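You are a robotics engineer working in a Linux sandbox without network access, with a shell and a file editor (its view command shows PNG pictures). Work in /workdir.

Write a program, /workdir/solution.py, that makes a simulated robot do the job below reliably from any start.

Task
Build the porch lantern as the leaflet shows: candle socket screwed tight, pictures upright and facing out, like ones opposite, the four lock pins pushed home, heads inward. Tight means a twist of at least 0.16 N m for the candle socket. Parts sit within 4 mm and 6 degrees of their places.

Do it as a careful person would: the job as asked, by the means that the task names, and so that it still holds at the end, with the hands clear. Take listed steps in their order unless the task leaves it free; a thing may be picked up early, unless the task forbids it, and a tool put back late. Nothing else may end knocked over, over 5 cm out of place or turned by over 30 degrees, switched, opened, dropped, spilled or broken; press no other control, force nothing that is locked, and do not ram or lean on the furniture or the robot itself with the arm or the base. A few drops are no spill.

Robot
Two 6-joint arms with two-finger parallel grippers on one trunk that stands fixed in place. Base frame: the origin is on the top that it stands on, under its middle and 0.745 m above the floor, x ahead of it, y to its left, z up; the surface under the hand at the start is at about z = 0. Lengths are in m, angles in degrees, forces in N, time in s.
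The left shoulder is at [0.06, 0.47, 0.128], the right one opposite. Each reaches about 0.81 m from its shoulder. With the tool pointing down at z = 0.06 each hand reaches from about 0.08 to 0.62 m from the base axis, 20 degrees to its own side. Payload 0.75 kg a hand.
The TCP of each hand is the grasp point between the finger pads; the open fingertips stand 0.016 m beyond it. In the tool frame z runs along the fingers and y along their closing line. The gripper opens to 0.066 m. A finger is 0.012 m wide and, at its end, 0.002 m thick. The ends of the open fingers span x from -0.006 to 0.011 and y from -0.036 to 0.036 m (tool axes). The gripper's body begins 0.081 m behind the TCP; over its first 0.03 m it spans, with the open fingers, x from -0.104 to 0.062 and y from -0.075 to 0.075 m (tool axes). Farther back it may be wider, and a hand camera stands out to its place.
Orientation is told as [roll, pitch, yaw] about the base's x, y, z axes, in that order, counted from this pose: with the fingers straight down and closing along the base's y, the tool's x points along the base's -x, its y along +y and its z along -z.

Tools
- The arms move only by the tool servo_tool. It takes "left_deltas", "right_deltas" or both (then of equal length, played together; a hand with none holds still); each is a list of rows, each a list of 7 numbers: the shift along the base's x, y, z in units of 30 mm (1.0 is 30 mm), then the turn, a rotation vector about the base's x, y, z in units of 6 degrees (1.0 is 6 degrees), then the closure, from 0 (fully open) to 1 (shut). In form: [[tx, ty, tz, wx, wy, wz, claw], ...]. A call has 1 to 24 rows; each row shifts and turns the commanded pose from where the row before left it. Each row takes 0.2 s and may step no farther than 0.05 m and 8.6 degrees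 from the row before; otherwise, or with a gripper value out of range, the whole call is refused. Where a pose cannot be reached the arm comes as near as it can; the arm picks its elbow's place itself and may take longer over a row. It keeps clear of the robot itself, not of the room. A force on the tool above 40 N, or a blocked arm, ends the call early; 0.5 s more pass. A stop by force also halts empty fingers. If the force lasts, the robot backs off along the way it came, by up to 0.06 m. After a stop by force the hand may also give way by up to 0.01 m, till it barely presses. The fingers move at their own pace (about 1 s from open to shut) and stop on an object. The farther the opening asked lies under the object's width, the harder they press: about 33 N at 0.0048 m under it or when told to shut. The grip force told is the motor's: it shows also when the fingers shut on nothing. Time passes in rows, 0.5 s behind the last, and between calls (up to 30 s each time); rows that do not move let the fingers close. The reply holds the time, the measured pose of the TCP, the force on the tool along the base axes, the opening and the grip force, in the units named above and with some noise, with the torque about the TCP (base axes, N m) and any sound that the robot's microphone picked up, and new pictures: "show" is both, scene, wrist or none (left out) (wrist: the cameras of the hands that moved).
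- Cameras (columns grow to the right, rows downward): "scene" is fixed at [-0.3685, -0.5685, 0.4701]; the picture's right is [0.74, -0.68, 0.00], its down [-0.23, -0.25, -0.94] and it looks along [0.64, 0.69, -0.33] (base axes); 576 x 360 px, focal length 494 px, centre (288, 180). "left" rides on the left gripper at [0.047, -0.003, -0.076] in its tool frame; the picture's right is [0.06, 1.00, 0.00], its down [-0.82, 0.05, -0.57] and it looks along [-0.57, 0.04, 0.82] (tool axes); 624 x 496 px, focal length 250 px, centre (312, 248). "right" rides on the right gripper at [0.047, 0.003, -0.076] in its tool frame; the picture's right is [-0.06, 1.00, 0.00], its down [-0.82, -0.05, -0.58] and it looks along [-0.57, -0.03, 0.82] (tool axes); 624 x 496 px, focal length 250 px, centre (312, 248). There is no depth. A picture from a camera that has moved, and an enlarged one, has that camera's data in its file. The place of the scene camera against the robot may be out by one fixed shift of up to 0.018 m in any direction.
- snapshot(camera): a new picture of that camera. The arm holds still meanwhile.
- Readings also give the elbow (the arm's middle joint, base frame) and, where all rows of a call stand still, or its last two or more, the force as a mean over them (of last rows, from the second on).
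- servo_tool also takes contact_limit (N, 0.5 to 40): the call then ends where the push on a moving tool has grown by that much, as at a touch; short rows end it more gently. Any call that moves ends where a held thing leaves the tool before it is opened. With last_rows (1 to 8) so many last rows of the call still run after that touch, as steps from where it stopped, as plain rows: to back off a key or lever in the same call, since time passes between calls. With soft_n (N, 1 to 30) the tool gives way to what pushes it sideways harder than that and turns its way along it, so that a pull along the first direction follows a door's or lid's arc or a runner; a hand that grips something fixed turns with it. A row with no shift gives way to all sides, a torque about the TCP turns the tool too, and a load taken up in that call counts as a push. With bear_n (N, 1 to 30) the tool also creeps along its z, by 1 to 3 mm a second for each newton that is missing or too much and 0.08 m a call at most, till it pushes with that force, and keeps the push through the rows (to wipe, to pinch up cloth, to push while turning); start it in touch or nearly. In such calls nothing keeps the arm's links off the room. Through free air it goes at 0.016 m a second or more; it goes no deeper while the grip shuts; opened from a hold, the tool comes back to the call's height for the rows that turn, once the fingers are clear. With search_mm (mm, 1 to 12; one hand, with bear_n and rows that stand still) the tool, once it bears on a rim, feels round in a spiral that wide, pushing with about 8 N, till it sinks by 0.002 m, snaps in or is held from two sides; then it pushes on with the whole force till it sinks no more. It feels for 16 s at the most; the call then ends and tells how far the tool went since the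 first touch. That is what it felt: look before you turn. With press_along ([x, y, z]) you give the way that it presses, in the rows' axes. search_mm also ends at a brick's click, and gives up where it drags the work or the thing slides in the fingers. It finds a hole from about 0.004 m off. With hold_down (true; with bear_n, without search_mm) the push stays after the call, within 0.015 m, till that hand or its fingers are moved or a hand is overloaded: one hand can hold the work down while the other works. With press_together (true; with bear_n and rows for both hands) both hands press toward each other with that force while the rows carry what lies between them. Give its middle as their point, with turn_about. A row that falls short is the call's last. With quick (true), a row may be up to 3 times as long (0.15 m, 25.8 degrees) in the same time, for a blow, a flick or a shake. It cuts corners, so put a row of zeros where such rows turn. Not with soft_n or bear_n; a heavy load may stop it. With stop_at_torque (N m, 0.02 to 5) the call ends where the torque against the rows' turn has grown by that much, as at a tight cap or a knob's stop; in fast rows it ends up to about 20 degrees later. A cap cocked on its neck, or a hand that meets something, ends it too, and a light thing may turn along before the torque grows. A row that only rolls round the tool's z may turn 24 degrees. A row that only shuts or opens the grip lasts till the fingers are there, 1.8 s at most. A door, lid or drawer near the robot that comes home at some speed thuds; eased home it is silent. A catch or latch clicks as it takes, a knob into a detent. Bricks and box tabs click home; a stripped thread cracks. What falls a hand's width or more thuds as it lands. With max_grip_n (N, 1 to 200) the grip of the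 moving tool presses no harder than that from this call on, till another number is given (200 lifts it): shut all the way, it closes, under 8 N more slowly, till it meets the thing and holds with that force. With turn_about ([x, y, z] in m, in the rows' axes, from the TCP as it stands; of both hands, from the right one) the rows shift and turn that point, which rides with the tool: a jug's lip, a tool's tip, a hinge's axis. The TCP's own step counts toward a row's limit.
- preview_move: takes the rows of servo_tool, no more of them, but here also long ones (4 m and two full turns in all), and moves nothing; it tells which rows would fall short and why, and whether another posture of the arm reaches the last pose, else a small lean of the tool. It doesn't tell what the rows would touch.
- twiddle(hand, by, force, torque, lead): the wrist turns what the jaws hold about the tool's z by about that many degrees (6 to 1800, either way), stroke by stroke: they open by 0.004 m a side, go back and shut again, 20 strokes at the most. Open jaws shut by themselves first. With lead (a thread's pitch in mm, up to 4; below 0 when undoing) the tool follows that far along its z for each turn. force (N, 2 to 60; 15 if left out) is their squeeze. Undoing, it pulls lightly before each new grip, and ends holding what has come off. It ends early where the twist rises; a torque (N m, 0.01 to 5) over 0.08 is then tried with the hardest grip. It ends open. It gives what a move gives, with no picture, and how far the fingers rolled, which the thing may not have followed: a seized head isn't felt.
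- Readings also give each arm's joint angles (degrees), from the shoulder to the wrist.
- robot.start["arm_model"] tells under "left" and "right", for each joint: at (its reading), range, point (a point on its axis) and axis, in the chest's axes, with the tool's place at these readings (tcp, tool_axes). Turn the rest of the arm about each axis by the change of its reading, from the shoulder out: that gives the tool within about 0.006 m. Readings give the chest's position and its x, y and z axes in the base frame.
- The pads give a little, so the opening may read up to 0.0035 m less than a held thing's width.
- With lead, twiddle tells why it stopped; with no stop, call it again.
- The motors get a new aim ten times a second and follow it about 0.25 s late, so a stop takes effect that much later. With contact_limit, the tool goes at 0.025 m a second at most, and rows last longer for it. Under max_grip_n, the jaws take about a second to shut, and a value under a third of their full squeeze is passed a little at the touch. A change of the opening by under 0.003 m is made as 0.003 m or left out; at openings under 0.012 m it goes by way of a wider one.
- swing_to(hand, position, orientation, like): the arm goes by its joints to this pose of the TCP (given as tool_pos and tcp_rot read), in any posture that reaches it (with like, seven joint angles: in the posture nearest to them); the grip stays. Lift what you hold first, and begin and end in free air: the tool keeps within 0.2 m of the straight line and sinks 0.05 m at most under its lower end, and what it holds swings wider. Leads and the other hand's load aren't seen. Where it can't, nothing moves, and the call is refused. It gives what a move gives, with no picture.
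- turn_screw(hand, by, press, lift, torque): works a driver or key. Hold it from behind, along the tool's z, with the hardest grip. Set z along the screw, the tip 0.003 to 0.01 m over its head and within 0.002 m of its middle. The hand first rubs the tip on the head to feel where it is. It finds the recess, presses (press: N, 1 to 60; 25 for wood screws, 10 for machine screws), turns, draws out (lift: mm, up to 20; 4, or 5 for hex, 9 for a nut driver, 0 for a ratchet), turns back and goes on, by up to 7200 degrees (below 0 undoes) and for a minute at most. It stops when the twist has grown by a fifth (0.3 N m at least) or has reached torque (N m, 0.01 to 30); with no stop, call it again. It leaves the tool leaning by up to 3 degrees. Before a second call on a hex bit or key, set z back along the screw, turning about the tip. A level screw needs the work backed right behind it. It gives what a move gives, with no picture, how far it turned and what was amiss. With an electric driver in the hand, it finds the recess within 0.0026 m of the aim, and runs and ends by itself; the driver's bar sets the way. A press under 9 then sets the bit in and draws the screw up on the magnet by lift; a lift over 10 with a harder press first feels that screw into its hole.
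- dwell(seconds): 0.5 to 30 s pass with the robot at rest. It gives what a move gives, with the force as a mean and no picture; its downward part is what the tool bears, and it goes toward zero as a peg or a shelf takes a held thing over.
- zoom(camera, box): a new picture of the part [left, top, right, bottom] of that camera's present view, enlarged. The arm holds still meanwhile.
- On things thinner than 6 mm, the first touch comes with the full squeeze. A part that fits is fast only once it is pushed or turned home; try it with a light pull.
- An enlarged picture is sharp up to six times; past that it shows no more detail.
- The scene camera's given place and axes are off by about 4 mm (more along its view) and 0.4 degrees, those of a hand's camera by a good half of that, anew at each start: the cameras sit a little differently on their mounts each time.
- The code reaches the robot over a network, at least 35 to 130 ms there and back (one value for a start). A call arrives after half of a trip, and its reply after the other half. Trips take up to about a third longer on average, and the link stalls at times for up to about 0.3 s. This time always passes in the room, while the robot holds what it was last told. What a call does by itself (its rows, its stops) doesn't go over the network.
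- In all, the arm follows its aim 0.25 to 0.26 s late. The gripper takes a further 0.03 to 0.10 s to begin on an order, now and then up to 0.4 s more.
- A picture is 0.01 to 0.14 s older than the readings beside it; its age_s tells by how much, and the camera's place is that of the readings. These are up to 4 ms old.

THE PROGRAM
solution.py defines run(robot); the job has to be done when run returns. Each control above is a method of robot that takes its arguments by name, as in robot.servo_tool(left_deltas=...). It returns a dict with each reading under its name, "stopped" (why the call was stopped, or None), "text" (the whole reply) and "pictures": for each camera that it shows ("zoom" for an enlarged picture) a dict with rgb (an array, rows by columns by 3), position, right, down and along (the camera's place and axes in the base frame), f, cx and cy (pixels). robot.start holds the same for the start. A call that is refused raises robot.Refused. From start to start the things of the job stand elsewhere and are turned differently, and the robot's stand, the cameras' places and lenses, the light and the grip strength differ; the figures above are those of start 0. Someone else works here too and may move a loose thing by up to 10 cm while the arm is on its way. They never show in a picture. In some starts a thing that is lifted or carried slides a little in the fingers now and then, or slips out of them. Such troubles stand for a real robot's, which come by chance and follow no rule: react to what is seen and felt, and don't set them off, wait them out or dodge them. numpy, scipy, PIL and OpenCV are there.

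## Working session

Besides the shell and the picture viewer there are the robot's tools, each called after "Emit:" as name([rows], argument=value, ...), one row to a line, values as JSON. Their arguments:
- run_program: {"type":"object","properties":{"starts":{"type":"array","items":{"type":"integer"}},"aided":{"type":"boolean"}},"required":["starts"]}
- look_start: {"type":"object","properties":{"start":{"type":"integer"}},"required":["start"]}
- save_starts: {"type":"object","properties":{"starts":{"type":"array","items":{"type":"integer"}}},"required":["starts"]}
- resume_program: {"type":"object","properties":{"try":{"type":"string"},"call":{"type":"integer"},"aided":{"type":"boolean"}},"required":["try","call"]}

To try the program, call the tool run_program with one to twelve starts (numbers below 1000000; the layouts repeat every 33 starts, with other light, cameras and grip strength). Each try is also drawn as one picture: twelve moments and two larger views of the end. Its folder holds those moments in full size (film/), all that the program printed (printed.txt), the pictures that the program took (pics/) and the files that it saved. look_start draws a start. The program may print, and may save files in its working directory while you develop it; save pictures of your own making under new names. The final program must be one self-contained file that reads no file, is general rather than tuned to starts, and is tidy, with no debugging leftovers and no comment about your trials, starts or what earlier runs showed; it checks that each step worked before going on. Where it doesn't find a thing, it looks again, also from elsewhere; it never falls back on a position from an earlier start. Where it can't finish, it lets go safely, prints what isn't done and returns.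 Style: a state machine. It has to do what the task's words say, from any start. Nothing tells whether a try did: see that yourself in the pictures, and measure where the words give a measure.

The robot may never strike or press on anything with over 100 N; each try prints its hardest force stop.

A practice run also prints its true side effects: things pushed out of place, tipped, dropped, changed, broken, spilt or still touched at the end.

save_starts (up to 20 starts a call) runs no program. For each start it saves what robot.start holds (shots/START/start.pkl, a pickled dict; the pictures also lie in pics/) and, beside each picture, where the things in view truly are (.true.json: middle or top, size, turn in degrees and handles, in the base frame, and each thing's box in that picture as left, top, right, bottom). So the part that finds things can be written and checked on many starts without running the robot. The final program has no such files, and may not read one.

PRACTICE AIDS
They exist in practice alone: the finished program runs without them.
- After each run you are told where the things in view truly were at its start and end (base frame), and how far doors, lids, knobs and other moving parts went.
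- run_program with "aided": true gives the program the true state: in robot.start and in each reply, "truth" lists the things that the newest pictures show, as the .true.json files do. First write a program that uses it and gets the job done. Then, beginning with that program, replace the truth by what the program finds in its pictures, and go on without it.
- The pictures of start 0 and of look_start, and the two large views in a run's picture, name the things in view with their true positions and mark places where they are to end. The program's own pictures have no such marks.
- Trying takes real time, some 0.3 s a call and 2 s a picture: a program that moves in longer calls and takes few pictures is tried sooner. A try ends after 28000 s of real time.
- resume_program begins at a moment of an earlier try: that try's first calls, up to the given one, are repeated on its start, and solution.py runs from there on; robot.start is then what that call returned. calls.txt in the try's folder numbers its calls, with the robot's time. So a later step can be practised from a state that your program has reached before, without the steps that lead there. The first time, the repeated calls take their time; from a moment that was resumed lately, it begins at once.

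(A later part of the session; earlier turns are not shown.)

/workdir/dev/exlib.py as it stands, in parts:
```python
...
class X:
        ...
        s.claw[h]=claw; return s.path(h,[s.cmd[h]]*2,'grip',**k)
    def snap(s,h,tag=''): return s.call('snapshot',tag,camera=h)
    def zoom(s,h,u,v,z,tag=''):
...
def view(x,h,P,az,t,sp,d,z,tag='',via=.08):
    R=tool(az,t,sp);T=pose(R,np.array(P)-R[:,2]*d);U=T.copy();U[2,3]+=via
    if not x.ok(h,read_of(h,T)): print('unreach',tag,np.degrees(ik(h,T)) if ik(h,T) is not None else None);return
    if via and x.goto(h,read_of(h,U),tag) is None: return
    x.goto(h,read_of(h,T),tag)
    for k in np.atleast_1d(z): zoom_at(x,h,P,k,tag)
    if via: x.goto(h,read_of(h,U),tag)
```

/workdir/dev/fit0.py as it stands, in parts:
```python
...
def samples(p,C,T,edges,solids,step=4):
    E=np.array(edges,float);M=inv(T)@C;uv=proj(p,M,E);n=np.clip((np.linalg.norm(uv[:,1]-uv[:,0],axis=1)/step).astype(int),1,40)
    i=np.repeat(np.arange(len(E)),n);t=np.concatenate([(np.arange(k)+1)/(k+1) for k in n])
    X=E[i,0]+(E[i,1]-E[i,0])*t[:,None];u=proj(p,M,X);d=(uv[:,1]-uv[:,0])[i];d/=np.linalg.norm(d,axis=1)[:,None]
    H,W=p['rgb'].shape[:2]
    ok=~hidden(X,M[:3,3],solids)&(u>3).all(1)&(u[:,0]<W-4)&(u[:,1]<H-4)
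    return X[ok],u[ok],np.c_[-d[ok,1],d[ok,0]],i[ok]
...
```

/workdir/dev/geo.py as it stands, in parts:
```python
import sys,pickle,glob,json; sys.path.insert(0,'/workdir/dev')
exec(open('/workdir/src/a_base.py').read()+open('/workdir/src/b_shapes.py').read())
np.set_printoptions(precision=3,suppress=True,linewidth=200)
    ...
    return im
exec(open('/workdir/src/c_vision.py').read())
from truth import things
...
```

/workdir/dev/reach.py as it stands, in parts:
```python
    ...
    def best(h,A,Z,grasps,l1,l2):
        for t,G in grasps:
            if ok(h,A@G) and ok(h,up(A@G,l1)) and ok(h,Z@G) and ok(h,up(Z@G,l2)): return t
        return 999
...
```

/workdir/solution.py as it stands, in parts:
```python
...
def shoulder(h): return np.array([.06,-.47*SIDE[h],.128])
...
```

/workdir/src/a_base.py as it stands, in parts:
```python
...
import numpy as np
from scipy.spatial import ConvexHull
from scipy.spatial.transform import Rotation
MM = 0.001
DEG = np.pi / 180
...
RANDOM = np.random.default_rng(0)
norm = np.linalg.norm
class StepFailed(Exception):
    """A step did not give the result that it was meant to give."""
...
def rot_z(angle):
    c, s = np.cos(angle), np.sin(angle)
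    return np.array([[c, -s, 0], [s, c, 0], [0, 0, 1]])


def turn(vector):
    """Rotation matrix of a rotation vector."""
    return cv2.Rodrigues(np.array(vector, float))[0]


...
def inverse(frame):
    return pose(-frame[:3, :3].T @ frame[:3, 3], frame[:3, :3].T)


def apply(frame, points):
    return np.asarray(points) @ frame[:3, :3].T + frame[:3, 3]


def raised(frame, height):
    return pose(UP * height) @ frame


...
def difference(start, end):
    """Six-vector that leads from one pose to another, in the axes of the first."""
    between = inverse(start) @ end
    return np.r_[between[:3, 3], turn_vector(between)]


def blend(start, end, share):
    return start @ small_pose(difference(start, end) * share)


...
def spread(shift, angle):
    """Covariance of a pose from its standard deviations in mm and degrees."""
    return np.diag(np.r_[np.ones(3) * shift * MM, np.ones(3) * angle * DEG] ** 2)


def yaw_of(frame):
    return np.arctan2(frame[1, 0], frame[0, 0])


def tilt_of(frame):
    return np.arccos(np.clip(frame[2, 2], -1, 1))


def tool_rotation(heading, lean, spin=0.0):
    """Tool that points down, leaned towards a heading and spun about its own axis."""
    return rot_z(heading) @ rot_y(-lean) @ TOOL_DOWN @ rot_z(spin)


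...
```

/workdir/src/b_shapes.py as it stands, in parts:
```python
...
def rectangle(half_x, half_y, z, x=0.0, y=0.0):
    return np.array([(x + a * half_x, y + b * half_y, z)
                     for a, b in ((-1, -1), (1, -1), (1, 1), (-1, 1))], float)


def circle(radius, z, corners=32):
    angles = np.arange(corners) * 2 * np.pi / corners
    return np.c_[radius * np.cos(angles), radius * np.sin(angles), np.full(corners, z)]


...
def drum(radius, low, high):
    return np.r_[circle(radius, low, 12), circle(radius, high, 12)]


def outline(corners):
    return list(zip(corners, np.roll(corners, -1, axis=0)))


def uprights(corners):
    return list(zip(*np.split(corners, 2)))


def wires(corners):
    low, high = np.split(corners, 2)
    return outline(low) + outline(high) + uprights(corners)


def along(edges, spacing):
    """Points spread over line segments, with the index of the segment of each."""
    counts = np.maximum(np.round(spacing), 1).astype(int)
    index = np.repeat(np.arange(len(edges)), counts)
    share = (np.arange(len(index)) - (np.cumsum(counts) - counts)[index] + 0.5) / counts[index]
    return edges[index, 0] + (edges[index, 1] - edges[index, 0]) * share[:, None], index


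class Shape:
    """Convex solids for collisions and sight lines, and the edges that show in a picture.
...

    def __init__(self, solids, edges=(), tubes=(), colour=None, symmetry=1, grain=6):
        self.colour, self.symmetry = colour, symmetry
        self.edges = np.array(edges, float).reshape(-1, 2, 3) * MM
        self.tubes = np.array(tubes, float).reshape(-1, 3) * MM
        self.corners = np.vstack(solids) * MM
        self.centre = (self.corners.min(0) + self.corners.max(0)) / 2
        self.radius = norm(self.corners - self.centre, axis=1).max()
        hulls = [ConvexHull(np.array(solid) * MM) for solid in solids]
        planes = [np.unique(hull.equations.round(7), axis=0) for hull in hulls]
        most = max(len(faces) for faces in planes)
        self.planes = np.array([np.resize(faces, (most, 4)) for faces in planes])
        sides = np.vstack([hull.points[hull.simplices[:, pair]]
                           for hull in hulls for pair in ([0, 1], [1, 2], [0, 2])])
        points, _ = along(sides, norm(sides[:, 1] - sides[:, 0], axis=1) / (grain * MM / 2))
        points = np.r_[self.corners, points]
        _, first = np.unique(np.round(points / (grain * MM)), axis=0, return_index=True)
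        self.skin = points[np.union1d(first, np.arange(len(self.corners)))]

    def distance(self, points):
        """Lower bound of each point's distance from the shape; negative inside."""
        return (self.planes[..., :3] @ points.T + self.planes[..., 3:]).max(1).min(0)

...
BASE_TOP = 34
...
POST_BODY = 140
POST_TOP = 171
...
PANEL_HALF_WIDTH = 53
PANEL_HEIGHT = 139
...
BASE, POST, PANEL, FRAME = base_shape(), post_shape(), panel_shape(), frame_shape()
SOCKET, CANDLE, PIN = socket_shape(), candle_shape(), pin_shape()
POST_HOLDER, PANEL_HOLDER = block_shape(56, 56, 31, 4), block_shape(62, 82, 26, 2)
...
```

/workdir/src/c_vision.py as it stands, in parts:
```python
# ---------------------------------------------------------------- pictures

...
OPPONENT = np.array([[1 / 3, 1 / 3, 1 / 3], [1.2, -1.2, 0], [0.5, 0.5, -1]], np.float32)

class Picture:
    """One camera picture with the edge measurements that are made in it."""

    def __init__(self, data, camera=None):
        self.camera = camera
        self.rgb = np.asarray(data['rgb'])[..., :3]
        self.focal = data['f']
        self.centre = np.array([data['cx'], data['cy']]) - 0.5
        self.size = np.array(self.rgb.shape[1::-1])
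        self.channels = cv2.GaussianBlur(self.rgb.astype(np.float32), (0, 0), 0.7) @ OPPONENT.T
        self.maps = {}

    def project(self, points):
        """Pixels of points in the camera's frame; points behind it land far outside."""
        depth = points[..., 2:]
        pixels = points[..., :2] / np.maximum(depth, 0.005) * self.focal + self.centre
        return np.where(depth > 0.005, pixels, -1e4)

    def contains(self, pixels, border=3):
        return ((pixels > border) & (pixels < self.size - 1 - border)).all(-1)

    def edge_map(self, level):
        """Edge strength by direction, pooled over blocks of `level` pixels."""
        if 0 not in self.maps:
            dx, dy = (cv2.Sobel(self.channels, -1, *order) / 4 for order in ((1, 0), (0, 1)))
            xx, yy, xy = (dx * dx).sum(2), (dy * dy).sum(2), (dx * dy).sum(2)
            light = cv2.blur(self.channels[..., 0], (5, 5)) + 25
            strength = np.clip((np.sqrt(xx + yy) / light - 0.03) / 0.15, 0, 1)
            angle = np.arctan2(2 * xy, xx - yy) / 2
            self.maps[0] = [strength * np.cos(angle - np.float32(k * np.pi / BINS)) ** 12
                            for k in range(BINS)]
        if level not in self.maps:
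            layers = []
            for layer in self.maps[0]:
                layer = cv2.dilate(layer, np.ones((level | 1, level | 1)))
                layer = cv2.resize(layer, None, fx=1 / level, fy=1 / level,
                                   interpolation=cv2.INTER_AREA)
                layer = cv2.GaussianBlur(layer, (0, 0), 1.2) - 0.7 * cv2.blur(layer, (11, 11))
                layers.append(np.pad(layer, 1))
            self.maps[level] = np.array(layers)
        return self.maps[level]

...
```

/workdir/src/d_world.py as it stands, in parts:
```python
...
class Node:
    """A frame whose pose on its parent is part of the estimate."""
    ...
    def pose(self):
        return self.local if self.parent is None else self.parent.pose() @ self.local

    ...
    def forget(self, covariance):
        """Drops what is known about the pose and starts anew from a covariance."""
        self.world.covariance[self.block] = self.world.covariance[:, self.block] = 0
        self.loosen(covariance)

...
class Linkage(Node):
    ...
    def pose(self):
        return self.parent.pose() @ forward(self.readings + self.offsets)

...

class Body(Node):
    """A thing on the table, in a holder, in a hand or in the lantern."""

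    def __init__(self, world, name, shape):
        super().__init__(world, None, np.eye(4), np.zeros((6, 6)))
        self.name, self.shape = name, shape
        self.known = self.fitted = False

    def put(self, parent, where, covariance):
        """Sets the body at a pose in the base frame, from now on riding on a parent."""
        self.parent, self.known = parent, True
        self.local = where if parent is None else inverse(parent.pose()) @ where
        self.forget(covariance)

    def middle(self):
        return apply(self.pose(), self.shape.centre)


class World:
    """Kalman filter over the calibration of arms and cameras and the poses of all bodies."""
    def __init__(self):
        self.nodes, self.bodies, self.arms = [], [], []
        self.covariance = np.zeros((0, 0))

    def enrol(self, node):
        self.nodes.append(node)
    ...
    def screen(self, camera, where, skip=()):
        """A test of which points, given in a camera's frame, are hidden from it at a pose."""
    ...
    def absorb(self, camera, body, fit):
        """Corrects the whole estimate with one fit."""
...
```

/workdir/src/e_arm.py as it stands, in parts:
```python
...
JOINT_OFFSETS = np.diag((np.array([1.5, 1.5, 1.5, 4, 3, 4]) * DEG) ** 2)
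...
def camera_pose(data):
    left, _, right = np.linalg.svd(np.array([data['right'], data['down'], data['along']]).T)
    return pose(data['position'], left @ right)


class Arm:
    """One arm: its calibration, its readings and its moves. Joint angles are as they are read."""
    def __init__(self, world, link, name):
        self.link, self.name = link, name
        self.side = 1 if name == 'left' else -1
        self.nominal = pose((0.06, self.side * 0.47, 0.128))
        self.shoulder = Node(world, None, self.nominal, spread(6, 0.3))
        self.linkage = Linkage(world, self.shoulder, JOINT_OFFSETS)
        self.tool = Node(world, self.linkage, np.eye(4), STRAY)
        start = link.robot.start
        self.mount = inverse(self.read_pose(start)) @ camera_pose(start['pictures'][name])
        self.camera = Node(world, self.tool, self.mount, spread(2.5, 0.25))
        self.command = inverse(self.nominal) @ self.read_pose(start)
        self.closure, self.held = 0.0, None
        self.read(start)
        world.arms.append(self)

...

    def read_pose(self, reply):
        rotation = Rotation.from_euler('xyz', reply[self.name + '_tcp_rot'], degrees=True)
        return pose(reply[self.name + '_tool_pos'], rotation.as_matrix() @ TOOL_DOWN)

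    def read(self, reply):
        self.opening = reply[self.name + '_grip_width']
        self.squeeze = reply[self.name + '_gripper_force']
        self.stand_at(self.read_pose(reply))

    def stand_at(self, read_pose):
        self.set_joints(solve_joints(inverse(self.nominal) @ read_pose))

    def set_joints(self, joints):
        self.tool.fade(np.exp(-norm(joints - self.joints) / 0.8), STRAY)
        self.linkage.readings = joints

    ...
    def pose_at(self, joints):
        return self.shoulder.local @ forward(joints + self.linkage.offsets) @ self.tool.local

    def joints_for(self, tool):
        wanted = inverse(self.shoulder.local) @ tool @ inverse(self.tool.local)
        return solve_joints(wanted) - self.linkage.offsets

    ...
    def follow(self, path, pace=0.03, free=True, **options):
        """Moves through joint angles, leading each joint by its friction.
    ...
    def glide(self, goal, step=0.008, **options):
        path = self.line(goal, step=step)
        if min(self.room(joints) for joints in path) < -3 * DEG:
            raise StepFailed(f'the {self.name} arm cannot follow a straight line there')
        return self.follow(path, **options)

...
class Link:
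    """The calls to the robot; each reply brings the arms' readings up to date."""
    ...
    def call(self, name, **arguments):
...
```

View /workdir/dev/a.png

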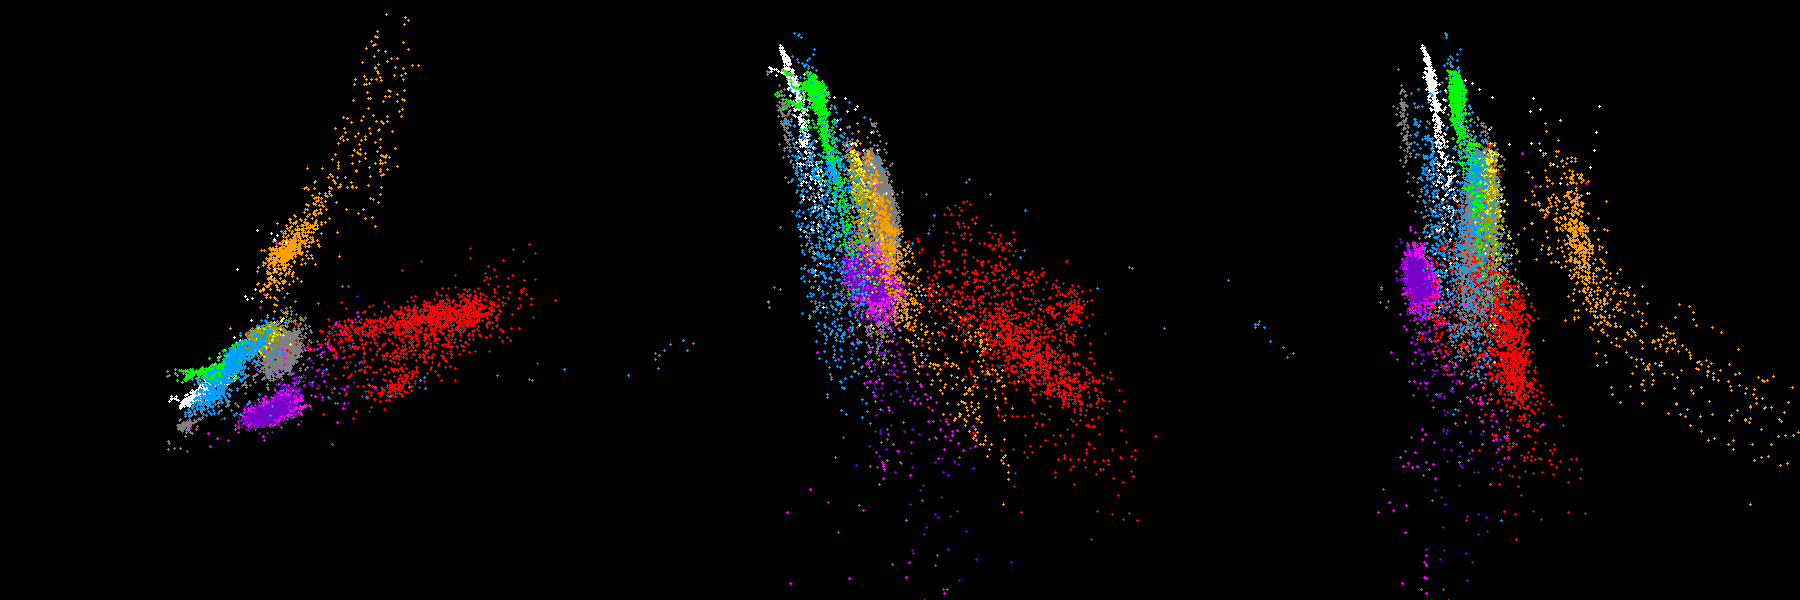

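```bash
cd /workdir
cat > src/f_find.py <<'E'
# ---------------------------------------------------------------- finding things by colour

WORK_AREA = np.array([[-0.06, -0.42], [0.68, 0.74]])
TABLE_HUE = np.array([0.25, 0.32])
# Ranges of log brightness, log red/green and log green/blue, counted from the table's colour.
COLOURS = {
    'dark': ((-0.95, -0.1), (-0.14, 0.08), (-0.34, -0.11)),
    'red': ((-1.8, 0.2), (0.12, 0.9), (-0.25, 0.3)),
    'brass': ((-1.6, 0.6), (-0.15, 0.4), (0.17, 1.5)),
    'wood': ((0.22, 1.2), (-0.3, -0.06), (-0.15, 0.06)),
    'wax': ((0.25, 1.2), (-0.3, -0.11), (-0.25, -0.08)),
    'maple': ((-1.8, 0.3), (0.5, 2.5), (-0.6, 0.3)),
    'pine': ((-2.0, 0.0), (-1.6, -0.42), (-0.4, 0.6)),
}


def log_colours(rgb):
    logs = np.log(cv2.GaussianBlur(rgb.astype(np.float32), (0, 0), 0.7) + 8)
    return np.dstack([logs.mean(2), logs[..., 0] - logs[..., 1], logs[..., 1] - logs[..., 2]])


def in_work_area(points):
    return ((points[..., :2] > WORK_AREA[0]) & (points[..., :2] < WORK_AREA[1])).all(-1)


class Pattern:
    """Points of a resting shape that show its colour from above, and points that do not."""

    def __init__(self, shape, colour, marks, blanks, step, least, height=0.0):
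        self.shape, self.colour, self.least, self.height = shape, colour, least, height * MM
        self.marks, self.blanks, self.step = np.vstack(marks) * MM, np.vstack(blanks) * MM, step * MM
        reach = norm((self.marks - self.marks[0])[:, :2], axis=1).max()
        count = int(2 * np.pi / shape.symmetry * reach / self.step) + 1 if shape.symmetry else 1
        self.yaws = np.arange(count) * 2 * np.pi / max(shape.symmetry, 1) / count


def lattice(xs, ys, zs):
    return np.array(list(itertools.product(xs, ys, zs)), float)


def border(half, z, count=4):
    return along(np.array(outline(rectangle(half, half, z))), np.full(4, count))[0]


POST_PLACES = rectangle(32.5, 32.5, 31)
RACK_FLOOR = 8


def post_set_shape():
    """The holder with its posts, as far as they look the same in any turn."""
    solids, edges = [box(56, 56, 0, 31)], wires(box(56, 56, 0, 31))
    for x, y, z in POST_PLACES:
        shaft, head = box(11, 11, z, z + POST_BODY, x, y), box(6, 6, z + POST_BODY, z + POST_TOP, x, y)
        solids += [shaft, head]
        edges += wires(shaft) + uprights(head)
    return Shape(solids, edges, symmetry=4)


def rail_shape():
    """The top rail of a panel, which shows from above however the panels hide each other."""
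    rail = box(PANEL_HALF_WIDTH, 2.5, PANEL_HEIGHT - 9, PANEL_HEIGHT)
    return Shape([rail], outline(rail[4:]) + uprights(rail), symmetry=2)


PATTERNS = {
    'base': Pattern(BASE, 'dark', [lattice((12, -12, 34, -34), (20, -20, 36, -36), [BASE_TOP]),
                                   border(70, BASE_TOP)], [border(92, BASE_TOP)], 7, 0.72),
    'post holder': Pattern(post_set_shape(), 'red',
                           [place + lattice([0], [0], (165, 135, 100, 60, 15)) for place in POST_PLACES],
                           [lattice((-60, 0, 60), (-32, 32), (100, 165)),
                            lattice((-32, 32), (-60, 0, 60), (100, 165)),
                            POST_PLACES + (0, 0, 190)], 5, 0.5),
    'panel': Pattern(rail_shape(), 'wood',
                     [lattice((0, -12, 12, -24, 24, -36, 36, -49, 49), [0], [PANEL_HEIGHT])],
                     [lattice((-30, 0, 30), (-9, 9), [PANEL_HEIGHT]),
                      lattice((-59, -58, 58, 59), (-1, 1), [PANEL_HEIGHT])], 2, 0.65, RACK_FLOOR),
    'frame': Pattern(FRAME, 'dark', [lattice((35, -35), [0], [12]), border(68, 12), border(53, 12, 3)],
                     [border(88, 12), lattice((-25, 0, 25), (-29, 29), [12])], 6, 0.6),
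    'socket': Pattern(SOCKET, 'brass', [[(0, 0, 28)], circle(16, 29, 12)], [circle(30, 26, 12)], 3, 0.55),
    'candle': Pattern(CANDLE, 'wax', [circle(9, 50, 6), circle(14, 50, 10)], [circle(25, 50, 12)],
                      3, 0.5),
    'pin': Pattern(PIN, 'wood', [[(-7, 0, 16)], lattice((-10, -4), (-3, 3), [16]),
                                 lattice((8, 12, 16, 20, 23), [0], [6])],
                   [lattice((12, 20), (-8, 8), [6]), [(33, 0, 6), (-21, 0, 16), (-7, 12, 16),
                                                      (-7, -12, 16)]], 1.6, 0.55),
}


class Colours:
    """A picture's colours, counted from the table's, and which pixels show no known thing."""

    def __init__(self, world, picture):
        self.picture, self.where = picture, picture.camera.pose()
        self.values = log_colours(picture.rgb)
        grid = np.stack(np.meshgrid(*(np.arange(3, size + 3, 6) for size in picture.size)), -1)
        ground = self.on_plane(grid.reshape(-1, 2), 0.0)
        clear = ~world.screen(picture.camera, self.where)(apply(inverse(self.where), ground))
        self.clear = clear.reshape(grid.shape[:2])
        cells = np.minimum(grid.reshape(-1, 2), picture.size - 1)[clear & in_work_area(ground)]
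        table = self.values[cells[:, 1], cells[:, 0]]
        table = table[(np.abs(table[:, 1:] - TABLE_HUE) < 0.09).all(1)]
        if len(table) > 700:
            picture.camera.table_colours.append(np.median(table, axis=0))
        self.values -= np.median(picture.camera.table_colours or [(4.75, *TABLE_HUE)], axis=0)

    def on_plane(self, pixels, height):
        """Where the pixels' rays meet a level plane, or else a point far along them."""
        rays = np.c_[(pixels - self.picture.centre) / self.picture.focal, np.ones(len(pixels))]
        rays = rays @ self.where[:3, :3].T
        length = (self.where[2, 3] - height) / np.maximum(-rays[:, 2:], 1e-6)
        return self.where[:3, 3] + rays * np.clip(length, 0.01, 2)

    def mask(self, colour):
        low, high = np.array(COLOURS[colour]).T
        return ((self.values > low) & (self.values < high)).all(2)

    def sample(self, mask, points):
        """The mask at points of the base frame, and which of them can be told."""
        pixels = self.picture.project(apply(inverse(self.where), points))
        x, y = np.moveaxis(np.clip(pixels.round(), 0, self.picture.size - 1).astype(int), -1, 0)
        return mask[y, x], self.picture.contains(pixels, 0) & self.clear[y // 6, x // 6]

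    def candidates(self, pattern, count=4):
        """The resting poses at which a pattern matches best."""
        mask = self.mask(pattern.colour)
        y, x = np.nonzero(mask)
        keys = self.on_plane(np.c_[x, y][self.clear[y // 6, x // 6]], pattern.marks[0, 2] + pattern.height)
        keys = keys[in_work_area(keys)]
        keys = keys[np.unique(np.round(keys[:, :2] / pattern.step) @ (1, 4096), return_index=True)[1]]
        keys = keys[RANDOM.permutation(len(keys))[:2500]]
        scores, poses = [], []
        for yaw in pattern.yaws:
            origins = keys - rot_z(yaw) @ pattern.marks[0]
            score = np.zeros(len(keys))
            for points, sign, share in ((pattern.marks, 1, 0.75), (pattern.blanks, -1, 0.5)):
                hits, told = self.sample(mask, origins[:, None] + points @ rot_z(yaw).T)
                score += sign * (hits & told).sum(1) / np.maximum(told.sum(1), 1)
                score -= told.mean(1) < share
            scores.append(score)
            poses.append(np.c_[origins[:, :2], np.full(len(keys), yaw)])
        scores, poses, found = np.concatenate(scores), np.concatenate(poses), []
        while len(found) < count and len(scores) and scores.max() > pattern.least:
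            x, y, yaw = poses[(scores + 1e-3 * RANDOM.random(len(scores))).argmax()]
            found.append(pose((x, y, pattern.height), rot_z(yaw)))
            scores[norm(poses[:, :2] - (x, y), axis=1) < min(pattern.shape.radius, 0.025) + 3 * pattern.step] = -1
        return found


E
cat > src/g_plan.py <<'E'
# ---------------------------------------------------------------- keeping clear

TRAVEL_MARGIN = 14 * MM
FAR = 35 * MM


class Room:
    """What one arm has to keep clear of, as points on the surfaces."""

    def __init__(self, arm, skip=(), extra=()):
        world = arm.world
        self.arm, self.floor = arm, world.floor
        solids = world.solids([arm, arm.held, *skip]) + [(*solid, None) for solid in extra]
        solids += [(other.shoulder.local, PEDESTAL, None) for other in world.arms]
        clouds = [np.c_[apply(where, shape.skin),
                        np.full(len(shape.skin), 12 * MM if isinstance(owner, Arm) else 0)]
                  for where, shape, owner in solids]
        self.cloud = np.vstack(clouds + [np.c_[world.fence, np.zeros(len(world.fence))]])
        self.pedestal = np.arange(len(self.cloud)) >= sum(len(cloud) for cloud in clouds[:-2])

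    def gap(self, where, shape, cloud):
        local = (cloud[:, :3] - where[:3, 3]) @ where[:3, :3]
        near = (np.abs(local - shape.centre) < shape.half + FAR).all(1)
        gap = (shape.distance(local[near]) - cloud[near, 3]).min() if near.any() else FAR
        return min(gap, (shape.corners @ where[2, :3]).min() + where[2, 3] - self.floor)

    def clearance(self, joints, opening=None, load=None):
        """The least gap round the arm and a load (shape, pose in the tool); negative if none."""
        arm = self.arm
        if arm.room(joints) < -1.5 * DEG:
            return -1.0
        solids = arm.solids(joints, opening)
        tool = solids[2][0]
        near = self.cloud[((self.cloud[:, :3] - tool[:3, 3]) ** 2).sum(1) < 0.28 ** 2]
        gaps = [self.gap(*solids[0], near), self.gap(*solids[1], near),
                self.gap(*solids[2], near) - 5 * MM,
                self.gap(*solids[3], self.cloud[~self.pedestal]) - 10 * MM,
                self.gap(*solids[4], self.cloud[~self.pedestal & (self.cloud[:, 2] > 0.15)]) - 10 * MM]
        if load:
            gaps.append(self.gap(tool @ load[1], load[0], near))
        return min(gaps)

    def route(self, goal, start=None):
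        """Joint angles from the present ones to a goal, round everything in the way."""
        arm = self.arm
        start = arm.joints if start is None else start
        load = arm.held and (arm.held.shape, arm.held.local)
        ends = [(arm.pose_at(joints), self.clearance(joints, load=load)) for joints in (start, goal)]

        def passable(joints):
            tool = arm.pose_at(joints)
            if load and tilt_of(tool @ load[1]) > 0.4 + max(tilt_of(end @ load[1]) for end, _ in ends):
                return False
            need = min(TRAVEL_MARGIN, *(gap - 1.5 * MM + 0.15 * norm(tool[:3, 3] - end[:3, 3])
                                        for end, gap in ends))
            return self.clearance(joints, load=load) >= need

        nodes = [start, goal] + [arm.joints_for(raised(end, height))
                                 for end, _ in ends for height in (0.03, 0.07, 0.12, 0.18)]
        blocked, cleared = set(), set()
        for _ in range(4):
            nodes = nodes[:2] + [joints for joints in nodes[2:] if arm.room(joints) > 0 and passable(joints)]
            while True:
                chain = shortest_chain(nodes, blocked)
                if chain is None:
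                    break
                legs = [(a, b) for a, b in zip(chain, chain[1:]) if leg_key(a, b) not in cleared]
                for a, b in legs:
                    steps = joint_line(a, b)
                    if not all(passable(steps[k]) for k in RANDOM.permutation(len(steps) - 1)):
                        blocked.add(leg_key(a, b))
                        break
                    cleared.add(leg_key(a, b))
                else:
                    return chain[1:]
            for _ in range(30):
                end = ends[RANDOM.integers(2)][0]
                place = blend(ends[0][0], ends[1][0], RANDOM.random())[:3, 3] + RANDOM.normal(0, 0.08, 3)
                place[2] = RANDOM.uniform(0.15, 0.42)
                nodes.append(arm.joints_for(pose(place, rot_z(RANDOM.normal(0, 1)) @ end[:3, :3])))
        raise StepFailed(f'no free way for the {arm.name} arm')


JOINT_LEVERS = np.array([0.55, 0.5, 0.45, 0.25, 0.3, 0.12])


def leg_key(start, end):
    return start.tobytes(), end.tobytes()


def joint_line(start, end):
    count = int(norm((end - start) * JOINT_LEVERS) / 0.016) + 1
    return [start + (end - start) * (k + 1) / count for k in range(count)]


def shortest_chain(nodes, blocked):
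    """The shortest way from the first node to the second that takes no blocked leg."""
    scaled = np.array(nodes) * JOINT_LEVERS
    lengths = norm(scaled[:, None] - scaled, axis=2) + 0.01
    for (i, a), (j, b) in itertools.product(enumerate(nodes), repeat=2):
        if leg_key(a, b) in blocked:
            lengths[i, j] = 0
    total, before = dijkstra(lengths, indices=0, return_predecessors=True)
    chain = [1]
    while np.isfinite(total[1]) and chain[0] != 0:
        chain.insert(0, before[chain[0]])
    return [nodes[index] for index in chain] if np.isfinite(total[1]) else None


def travel(arm, joints):
    """Takes an arm through free air to joint angles."""
    chain = [arm.joints] + Room(arm).route(joints)
    path = [step for a, b in zip(chain, chain[1:]) for step in joint_line(a, b)[::-2][::-1]]
    stopped = arm.follow(path + path[-1:], pace=0.025 if arm.held else 0.04)
    if stopped:
        raise StepFailed(f'the {arm.name} arm was stopped on its way: {stopped}')
    if norm(arm.pose()[:3, 3] - arm.pose_at(joints)[:3, 3]) > 6 * MM:
        arm.follow([joints])


E
cat > src/h_eyes.py <<'E'
# ---------------------------------------------------------------- looking

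SIGHT = np.array([-0.12, 0.0, 0.993])
RESTING = spread([15, 15, 0.4], [0.2, 0.2, 10])
LEANING = spread([15, 15, 0.5], [2.5, 0.3, 10])


class Eyes:
    """Aims the cameras, takes pictures and works them into the estimate."""

    def __init__(self, world, link):
        self.world, self.link = world, link
        start = link.robot.start['pictures']
        self.scene = Camera(world, 'scene', None, camera_pose(start['scene']), spread(12, 0.45),
                            start['scene'])
        self.cells = lattice(*(np.arange(low + 0.02, high, 0.035) for low, high in WORK_AREA.T), [0.02])
        self.times_seen = np.zeros(len(self.cells))

    def shoot(self, camera, points=None, margin=0.012):
        """A picture, enlarged to the given points; None if they are out of view."""
        if points is None:
            data = self.link.call('snapshot', camera=camera.name)['pictures'][camera.name]
        else:
            seen = apply(inverse(camera.pose()), points)
            pixels = camera.lens.project(seen)
            if not camera.lens.contains(pixels, -20).any():
                return None
            scale = camera.lens.focal / max(np.median(seen[:, 2]), 0.03)
            low, high = (np.clip(ends, 0, camera.lens.size) for ends in
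                         (pixels.min(0) - margin * scale, pixels.max(0) + margin * scale))
            share = np.clip(max(*(high - low) / camera.lens.size, scale / 5000), 1 / 6, 1)
            size = camera.lens.size * share
            corner = np.clip((low + high - size) / 2, 0, camera.lens.size - size)
            box = [float(value) for value in (*corner, *corner + size)]
            data = self.link.call('zoom', camera=camera.name, box=box)['pictures']['zoom']
        for arm in self.world.arms:
            if arm.camera is camera:
                arm.stand_at(camera_pose(data) @ inverse(arm.mount))
        return Picture(data, camera)

    def measure(self, picture, last=()):
        """Fits every known body in a picture: first the large and steady ones."""
        if picture is None:
            return {}
        bodies = sorted(self.world.bodies, key=lambda body: (
            body in last, body.shape is not BASE, -body.shape.radius))
        return self.world.measure(picture, bodies)

    def in_view(self, camera, where, points, skip=()):
        seen = apply(inverse(where), points)
        visible = camera.lens.contains(camera.lens.project(seen), 8)
        visible[visible] = ~self.world.screen(camera, where, skip)(seen[visible])
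        return visible

    def viewpoints(self, arm, target, distances, count=60, spin=0.5):
        """Joint angles at which the arm's camera has a target in its clear upper half."""
        offset = target - arm.shoulder.local[:3, 3]
        found = []
        for _ in range(count * 25):
            rotation = tool_rotation(np.arctan2(offset[1], offset[0]) + RANDOM.uniform(-1.7, 1.7),
                                     RANDOM.uniform(-0.2, 1.4), RANDOM.uniform(-spin, spin))
            place = target - rotation @ (SIGHT * RANDOM.uniform(*distances) + arm.mount[:3, 3])
            joints = arm.joints_for(pose(place, rotation))
            if arm.room(joints) > 4 * DEG and np.abs(joints[3]) < 2 and place[0] > 0.1:
                found.append(joints)
            if len(found) == count:
                break
        return found

    def take_best(self, arm, views, worth, extra=()):
        """Moves the arm to the worthiest of the views that it can get to."""
        room = Room(arm, extra=extra)
        views = [joints for joints in views if room.clearance(joints) > TRAVEL_MARGIN + 4 * MM]
        values = [worth(joints, arm.pose_at(joints) @ arm.camera.local)
                  - 0.15 * norm((joints - arm.joints) * JOINT_LEVERS) for joints in views]
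        for index in np.argsort(values)[::-1][:4]:
            try:
                room.route(views[index])
            except StepFailed:
                continue
            travel(arm, views[index])
            return True
        return False

    def aim(self, arm, points, skip=(), distances=(0.16, 0.42), unlike=(), extra=(), steep=0.6):
        """Moves an arm to where its camera sees the points well, from a new side if need be."""
        target = points.mean(0)

        def worth(_, where):
            line = where[:3, 3] - target
            direction = line / norm(line)
            likeness = max([abs(direction @ other) for other in unlike], default=0)
            return 2 * self.in_view(arm.camera, where, points, skip).mean() - 1.2 * norm(line) \
                - likeness ** 2 - 0.6 * abs(direction[2] - steep)
        return self.take_best(arm, self.viewpoints(arm, target, distances), worth, extra)

    def line_of_sight(self, camera, points):
        line = camera.pose()[:3, 3] - points.mean(0)
        return line / norm(line)

    def scan(self, arm, wanted, focus=None):
        """Looks at the part of the table seen least, and finds what it can of the wanted bodies."""
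        need = 0.35 ** self.times_seen * (1 if focus is None else
                                          np.exp(-norm(self.cells - focus, axis=1) / 0.12))
        near = need * (norm(self.cells - arm.shoulder.local[:3, 3], axis=1) < 0.68)
        targets = self.cells[RANDOM.choice(len(near), 12, p=near ** 2 / (near ** 2).sum())]

        def covered(where):
            offsets = where[:3, 3] - self.cells
            return self.in_view(arm.camera, where, self.cells) \
                & (norm(offsets, axis=1) < 0.62) & (norm(offsets[:, :2], axis=1) < 1.2 * offsets[:, 2])
        views = [view for target in targets for view in self.viewpoints(arm, target, (0.34, 0.5), 5, 1.5)]
        self.take_best(arm, views, lambda _, where: 4 * need[covered(where)].sum() / need.sum())
        self.spot(arm.camera, wanted)
        self.times_seen += covered(arm.camera.pose())

    def spot(self, camera, wanted):
        """Finds wanted bodies in a camera's present view."""
        picture = self.shoot(camera)
        self.measure(picture)
        for name, pattern in PATTERNS.items():
            missing = [body for body in wanted if body.name == name and not body.known]
            guesses = Colours(self.world, picture).candidates(pattern, len(missing) + 1) if missing else []
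            for guess in guesses:
                close = picture
                if missing and pattern.shape.radius < 0.06:
                    close = self.shoot(camera, apply(guess, pattern.shape.corners), 0.025)
                    guess = next(iter(Colours(self.world, close).candidates(pattern, 1)), None)
                if missing and guess is not None and self.confirm(close, missing[0], pattern, guess):
                    missing.pop(0)

    def confirm(self, picture, body, pattern, guess):
        """Takes a guess as the body's pose if the edges bear it out."""
        shape, body.shape = body.shape, pattern.shape
        body.put(None, guess, LEANING if shape is PANEL else RESTING)
        scale = picture.focal / norm(picture.camera.pose()[:3, 3] - body.middle())
        fit = self.world.fit(picture, body, 2 + 1.2 * pattern.step * scale)
        body.known = bool(fit and fit.good and fit.support > 0.58)
        if body.known:
            self.world.absorb(picture.camera, body, fit)
        body.shape = shape
        return body.known

    def calibrate(self, arm, base, count):
        """Pictures of the base from postures that differ as much as they can."""
        top = apply(base.pose(), rectangle(80, 80, BASE_TOP) * MM)
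        postures, album = [arm.joints], []
        for _ in range(count + 3):
            def worth(joints, where):
                novelty = min(norm((joints - other) * (2, 2, 2, 1, 1, 0.6)) for other in postures)
                return novelty + 2 * self.in_view(arm.camera, where, top, [base]).mean()
            self.take_best(arm, self.viewpoints(arm, top.mean(0), (0.3, 0.55), spin=1.6), worth)
            picture = self.shoot(arm.camera, apply(base.pose(), BASE.corners), 0.05)
            postures.append(arm.joints)
            fit = self.world.fit(picture, base)
            if fit and fit.good and fit.count > 60:
                self.world.absorb(arm.camera, base, fit)
                album.append((arm, arm.joints, fit))
            if len(album) == count:
                return album
        raise StepFailed(f'the {arm.name} camera does not show the base')

    def recalibrate(self, base, album):
        """Works through the calibration fits anew, now about the nearly right values."""
        present = [arm.joints for arm in self.world.arms]
        for arm in self.world.arms:
            arm.doubt_calibration()
        base.forget(RESTING)
        for arm, joints, fit in album:
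            arm.set_joints(joints)
            self.world.absorb(arm.camera, base, fit)
        for arm, joints in zip(self.world.arms, present):
            arm.set_joints(joints)


E
python - <<'E'
import re
def sub(f,a,b):
    s=open(f).read();assert a in s,(f,a);open(f,'w').write(s.replace(a,b))
sub('src/a_base.py','from scipy.spatial import ConvexHull','from scipy.sparse.csgraph import dijkstra\nfrom scipy.spatial import ConvexHull')
sub('src/b_shapes.py','''        self.radius = norm(''','''        self.half = self.corners.max(0) - self.centre
        self.radius = norm(''')
sub('src/b_shapes.py','TRUNK = ','PEDESTAL = Shape([drum(75, -128, -45), drum(55, -45, 30)], grain=15)\nTRUNK = ')
sub('src/b_shapes.py','colour=None, symmetry=1, grain=6):\n        self.colour, self.symmetry = colour, symmetry','symmetry=1, grain=6):\n        self.symmetry = symmetry')
s=open('src/b_shapes.py').read();s=re.sub(r",\s+colour='\w+'","",s);s=re.sub(r",\s+'(dark|brass|pale)', (\d)\)",r", \2)",s);open('src/b_shapes.py','w').write(s)
sub('src/d_world.py','''class Body(Node):''','''class Camera(Node):
    """A camera on a hand or in the room."""

    def __init__(self, world, name, parent, local, covariance, data):
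        super().__init__(world, parent, local, covariance)
        self.name, self.lens, self.table_colours = name, Lens(data), []


class Body(Node):''')
sub('src/d_world.py','''        self.covariance = np.zeros((0, 0))
''','''        self.covariance = np.zeros((0, 0))
        self.floor, self.fence = 0.0, np.zeros((0, 3))
''')
sub('src/c_vision.py','''class Picture:
    """One camera picture with the edge measurements that are made in it."""

    def __init__(self, data, camera=None):
        self.camera = camera
        self.rgb = np.asarray(data['rgb'])[..., :3]
        self.focal = data['f']
        self.centre = np.array([data['cx'], data['cy']]) - 0.5
        self.size = np.array(self.rgb.shape[1::-1])
        self.channels = cv2.GaussianBlur(self.rgb.astype(np.float32), (0, 0), 0.7) @ OPPONENT.T
        self.maps = {}
''','''class Lens:
    """The pinhole model of a picture."""

    def __init__(self, data):
        self.focal = data['f']
        self.centre = np.array([data['cx'], data['cy']]) - 0.5
        self.size = np.array(np.shape(data['rgb'])[1::-1])
''')
sub('src/c_vision.py','''    def edge_map(self, level):''','''
class Picture(Lens):
    """One camera picture with the edge measurements that are made in it."""

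    def __init__(self, data, camera=None):
        super().__init__(data)
        self.camera, self.rgb, self.maps = camera, np.asarray(data['rgb'])[..., :3], {}
        self.channels = cv2.GaussianBlur(self.rgb.astype(np.float32), (0, 0), 0.7) @ OPPONENT.T

    def edge_map(self, level):''')
sub('src/e_arm.py','''        self.link, self.name = link, name''','''        self.world, self.link, self.name = world, link, name''')
sub('src/e_arm.py','''self.camera = Node(world, self.tool, self.mount, spread(2.5, 0.25))''','''self.camera = Camera(world, name, self.tool, self.mount, CAMERA_MOUNT, start['pictures'][name])''')
sub('src/e_arm.py','''self.nominal, spread(6, 0.3))''','''self.nominal, SHOULDER_MOUNT)''')
sub('src/e_arm.py','''STRAY = ''','''SHOULDER_MOUNT = spread(6, 0.3)
CAMERA_MOUNT = spread(2.5, 0.25)
STRAY = ''')
sub('src/e_arm.py','''    def read_pose(self, reply):''','''    def doubt_calibration(self):
        self.shoulder.forget(SHOULDER_MOUNT)
        self.linkage.forget(JOINT_OFFSETS)
        self.tool.forget(STRAY)
        self.camera.forget(CAMERA_MOUNT)
        self.shoulder.local, self.camera.local = self.nominal, self.mount

    def read_pose(self, reply):''')
E
cat > src/z_job.py <<'E'
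# ---------------------------------------------------------------- the job

class Job:
    """The state machine. Each state is a method that returns the next state."""

    def __init__(self, robot):
        self.world = World()
        self.link = Link(robot, self.world)
        self.left, self.right = (Arm(self.world, self.link, name) for name in ('left', 'right'))
        self.eyes = Eyes(self.world, self.link)
        add = self.world.add
        self.base, self.frame = add('base', BASE), add('frame', FRAME)
        self.socket, self.candle = add('socket', SOCKET), add('candle', CANDLE)
        self.holder, self.rack = add('post holder', POST_HOLDER), add('panel holder', PANEL_HOLDER)
        self.posts = [add('post', POST) for _ in range(4)]
        self.panels = [add('panel', PANEL) for _ in range(4)]
        self.pins = [add('pin', PIN) for _ in range(4)]
        self.state = 'calibrate'

    def run(self):
        while self.state:
            self.state = getattr(self, self.state)()

    def other(self, arm):
        return self.right if arm is self.left else self.left

    def park(self, arm):
        joints = np.array([-25 * arm.side, -42, 108, 0, 80, 0]) * DEG
        if norm(joints - arm.joints) > 0.1:
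            travel(arm, joints)

    def calibrate(self):
        """Finds the base and learns from it how the arms truly stand."""
        self.world.floor = 0.215
        for arm in self.world.arms:
            arm.glide(raised(arm.pose(), max(0.29 - arm.pose()[2, 3], 0.01)), 0.02)
        self.park(self.right)
        for _ in range(8):
            if not self.base.known:
                self.eyes.scan(self.left, [self.base], np.array([0.34, 0.08, 0]))
        album = self.eyes.calibrate(self.left, self.base, 6)
        self.park(self.left)
        album += self.eyes.calibrate(self.right, self.base, 6)
        self.eyes.recalibrate(self.base, album)
        return 'survey'

    def survey(self):
        """Looks over the table till every part is found."""
        self.eyes.times_seen[:] = 0
        wanted = [self.holder, *self.panels, self.frame, self.socket, self.candle, *self.pins]
        for arm in [self.right] * 3 + [self.left] * 4 + ([self.right] * 2 + [self.left] * 2) * 3:
            if all(body.known for body in wanted):
                break
            self.park(self.other(arm))
            self.eyes.scan(arm, wanted)
            self.fill_holders()
        self.world.floor = 0.0
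        return None

    def fill_holders(self):
        """A found holder tells where its posts are, and the panels where their holder is."""
        if self.holder.known and not self.posts[0].known:
            for post, place in zip(self.posts, POST_PLACES):
                post.put(self.holder, self.holder.pose() @ pose(place * MM), spread(0.6, [0.5, 0.5, 2]))
        if all(panel.known for panel in self.panels) and not self.rack.known:
            middle = np.mean([panel.pose()[:3, 3] for panel in self.panels], axis=0) * (1, 1, 0)
            self.rack.put(None, pose(middle, rot_z(yaw_of(self.panels[0].pose()))),
                          spread([3, 5, 0.3], [0.1, 0.1, 2]))


def run(robot):
    Job(robot).run()
E
cat > dev/dbg.py <<'E'


# ================= dev harness =================
import pickle,io,os,time,traceback,sys
np.set_printoptions(precision=2,suppress=True,linewidth=200)
G=globals();D=dict(n=0,pic=0,job=None,truth=None,t=0,t0=time.time())
class Pk(pickle.Pickler):
    def persistent_id(s,o):
        if isinstance(o,(Shape,Pattern)) or (isinstance(o,type) and G.get(o.__name__) is o):
            for k,v in G.items():
                if v is o: return k
            for k,v in PATTERNS.items():
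                if v is o: return 'PATTERNS["%s"]'%k
                if v.shape is o: return 'PATTERNS["%s"].shape'%k
        if o is D.get('robot',D): return 'D.get("robot")'
class Up(pickle.Unpickler):
    def persistent_load(s,k): return eval(k,G)
def dump(o,f):
    with open(f,'wb') as h: Pk(h).dump(o)
def undump(f): return Up(open(f,'rb')).load()
def log(*a): print(f"[{D['n']} p{D['pic']} {D['t']:.0f}s]",*a,flush=True)
def six(v): return np.r_[v[:3]*1e3,v[3:]/DEG].round(1)
def nm(b): return b.name.replace(' ','')+(str([x for x in b.world.bodies if x.name==b.name].index(b)) if b.name in('post','panel','pin') else '')
def wrap(cls,name):
    old=getattr(cls,name)
    def deco(f): setattr(cls,name,lambda *a,**k: f(old,*a,**k))
    return deco
def overlay(p):
    if not hasattr(p,'im'): p.im=cv2.resize((255*(p.rgb[:,:,::-1]/255.)**.75).astype(np.uint8),None,fx=1.5,fy=1.5,interpolation=cv2.INTER_CUBIC)
    return p.im
def show(im,fit,s=1.5):
    for u,n,m in zip(fit.samples.pixels,fit.samples.normals,fit.matches):
        t=np.array([n[1],-n[0]])*1.5;a,b=((u-t+.5)*s-.5)*16,((u+t+.5)*s-.5)*16
        cv2.line(im,tuple(a.astype(int)),tuple(b.astype(int)),(0 if fit.good else 255,int(255*min(1,2*m)),int(255*min(1,2-2*m))),1,cv2.LINE_AA,4)
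@wrap(Link,'call')
def _(old,s,name,**k):
    D['n']+=1;r=old(s,name,**k);D['t']=r.get('time',D['t']);D['reply']=r
    if r.get('truth'): D['truth']=r['truth']
    if r['stopped']: log('STOPPED',name,r['stopped'])
    snd=[l for l in r['text'].split('\n') if 'sound' in l.lower() or 'heard' in l.lower()]
    if snd: log(snd)
    return r
@wrap(Eyes,'shoot')
def _(old,s,*a,**k):
    p=old(s,*a,**k)
    if p is not None:
        D['pic']+=1;p.id=D['pic'];ok,enc=cv2.imencode('.png',p.rgb)
        dump((s.world,p.camera,dict(f=p.focal,cx=p.centre[0]+.5,cy=p.centre[1]+.5),enc),f'w{p.id:03d}.pkl');cv2.imwrite(f'o{p.id:03d}.jpg',overlay(p))
    return p
@wrap(World,'fit')
def _(old,s,p,b,*a,**k):
    e=inverse(p.camera.pose())@b.pose();f=old(s,p,b,*a,**k)
    if f:
        D.setdefault('fits',[]).append(f"{nm(b)} {f.count} {f.support:.2f} s{f.surprise:.1f}{'' if f.good else ' BAD'} {norm((f.relative-e)[:3]@np.r_[f.samples.points.mean(0),1])*1e3:.1f}")
        if not D.get('inm'): log(p.camera.name,'fit',D['fits'].pop())
        show(overlay(p),f)
        if hasattr(p,'id'): cv2.imwrite(f'o{p.id:03d}.jpg',p.im)
    return f
@wrap(World,'measure')
def _(old,s,p,*a,**k):
    D['inm']=1;D['fits']=[];r=old(s,p,*a,**k);D['inm']=0;log(f'o{getattr(p,"id",0):03d}',p.camera.name,'z%.1f'%(p.focal/p.camera.lens.focal),'|'.join(D['fits']));return r
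def reload_pic(f):
    w,cam,d,enc=undump(f);d['rgb']=cv2.imdecode(enc,1);return w,Picture(d,cam)
def report(job):
    for a in job.world.arms: log(a.name,'off',a.linkage.offsets/DEG,'sh',six(difference(a.nominal,a.shoulder.local)),'cam',six(difference(a.mount,a.camera.local)))
    log('; '.join(f"{nm(b)} {(b.middle()*1e3).round().astype(int)} {yaw_of(b.pose())/DEG:.0f}" if b.known else nm(b)+' ???' for b in job.world.bodies))
def run(robot):
    D['robot']=robot
    if RESUME:
        job,D['n'],D['pic']=undump(RESUME);job.link.robot=robot
    else: job=Job(robot)
    D['job']=job
    for name in STATES:
        @wrap(Job,name)
        def _(old,s,*a,name=name):
            if not a:
                dump((s,D['n'],D['pic']),f"s{D['n']:04d}_{name}.pkl");log('==',name,f"real {time.time()-D['t0']:.0f} cpu {time.process_time():.0f}")
                if STOP(s,name): raise KeyboardInterrupt
            try: return old(s,*a)
            except StepFailed as e: log('FAILED',name,e);raise
    try: job.run()
    except KeyboardInterrupt: pass
    except Exception: traceback.print_exc(file=sys.stdout)
    report(job);dump((job,D['n'],D['pic']),'end.pkl');log(f"real {time.time()-D['t0']:.0f} cpu {time.process_time():.0f}")
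E
cat > dev/build.sh <<'E'
#!/bin/bash
# usage: build.sh [resume pkl|-] [stop expr over s,name] ; dev build with harness
cd /workdir; R=${1:--}; [ "$R" = "-" ] && R=None || R="'/workdir/$R'"
{ cat src/*.py dev/dbg.py; echo "RESUME=$R"; echo "STOP=lambda s,name: ${2:-False}"; echo "STATES=[k for k,v in vars(Job).items() if callable(v) and v.__code__.co_argcount==1 and k not in('run','fill_holders') and (k in('calibrate',) or \"return '%s'\"%k in SRC or \"else '%s'\"%k in SRC)]" | sed "s/^/SRC=$(cat src/*.py | grep -o "\(return\|else\) '[a-z_]*'" | sort -u | tr '\n' ' ' | sed 's/^/"/;s/$/"/')\n/"; [ -f dev/extra.py ] && cat dev/extra.py; } > solution.py
python -c "exec(open('/workdir/solution.py').read());print(STATES)"
E
chmod +x dev/build.sh; dev/build.sh
```

```text
['calibrate', 'survey']
```

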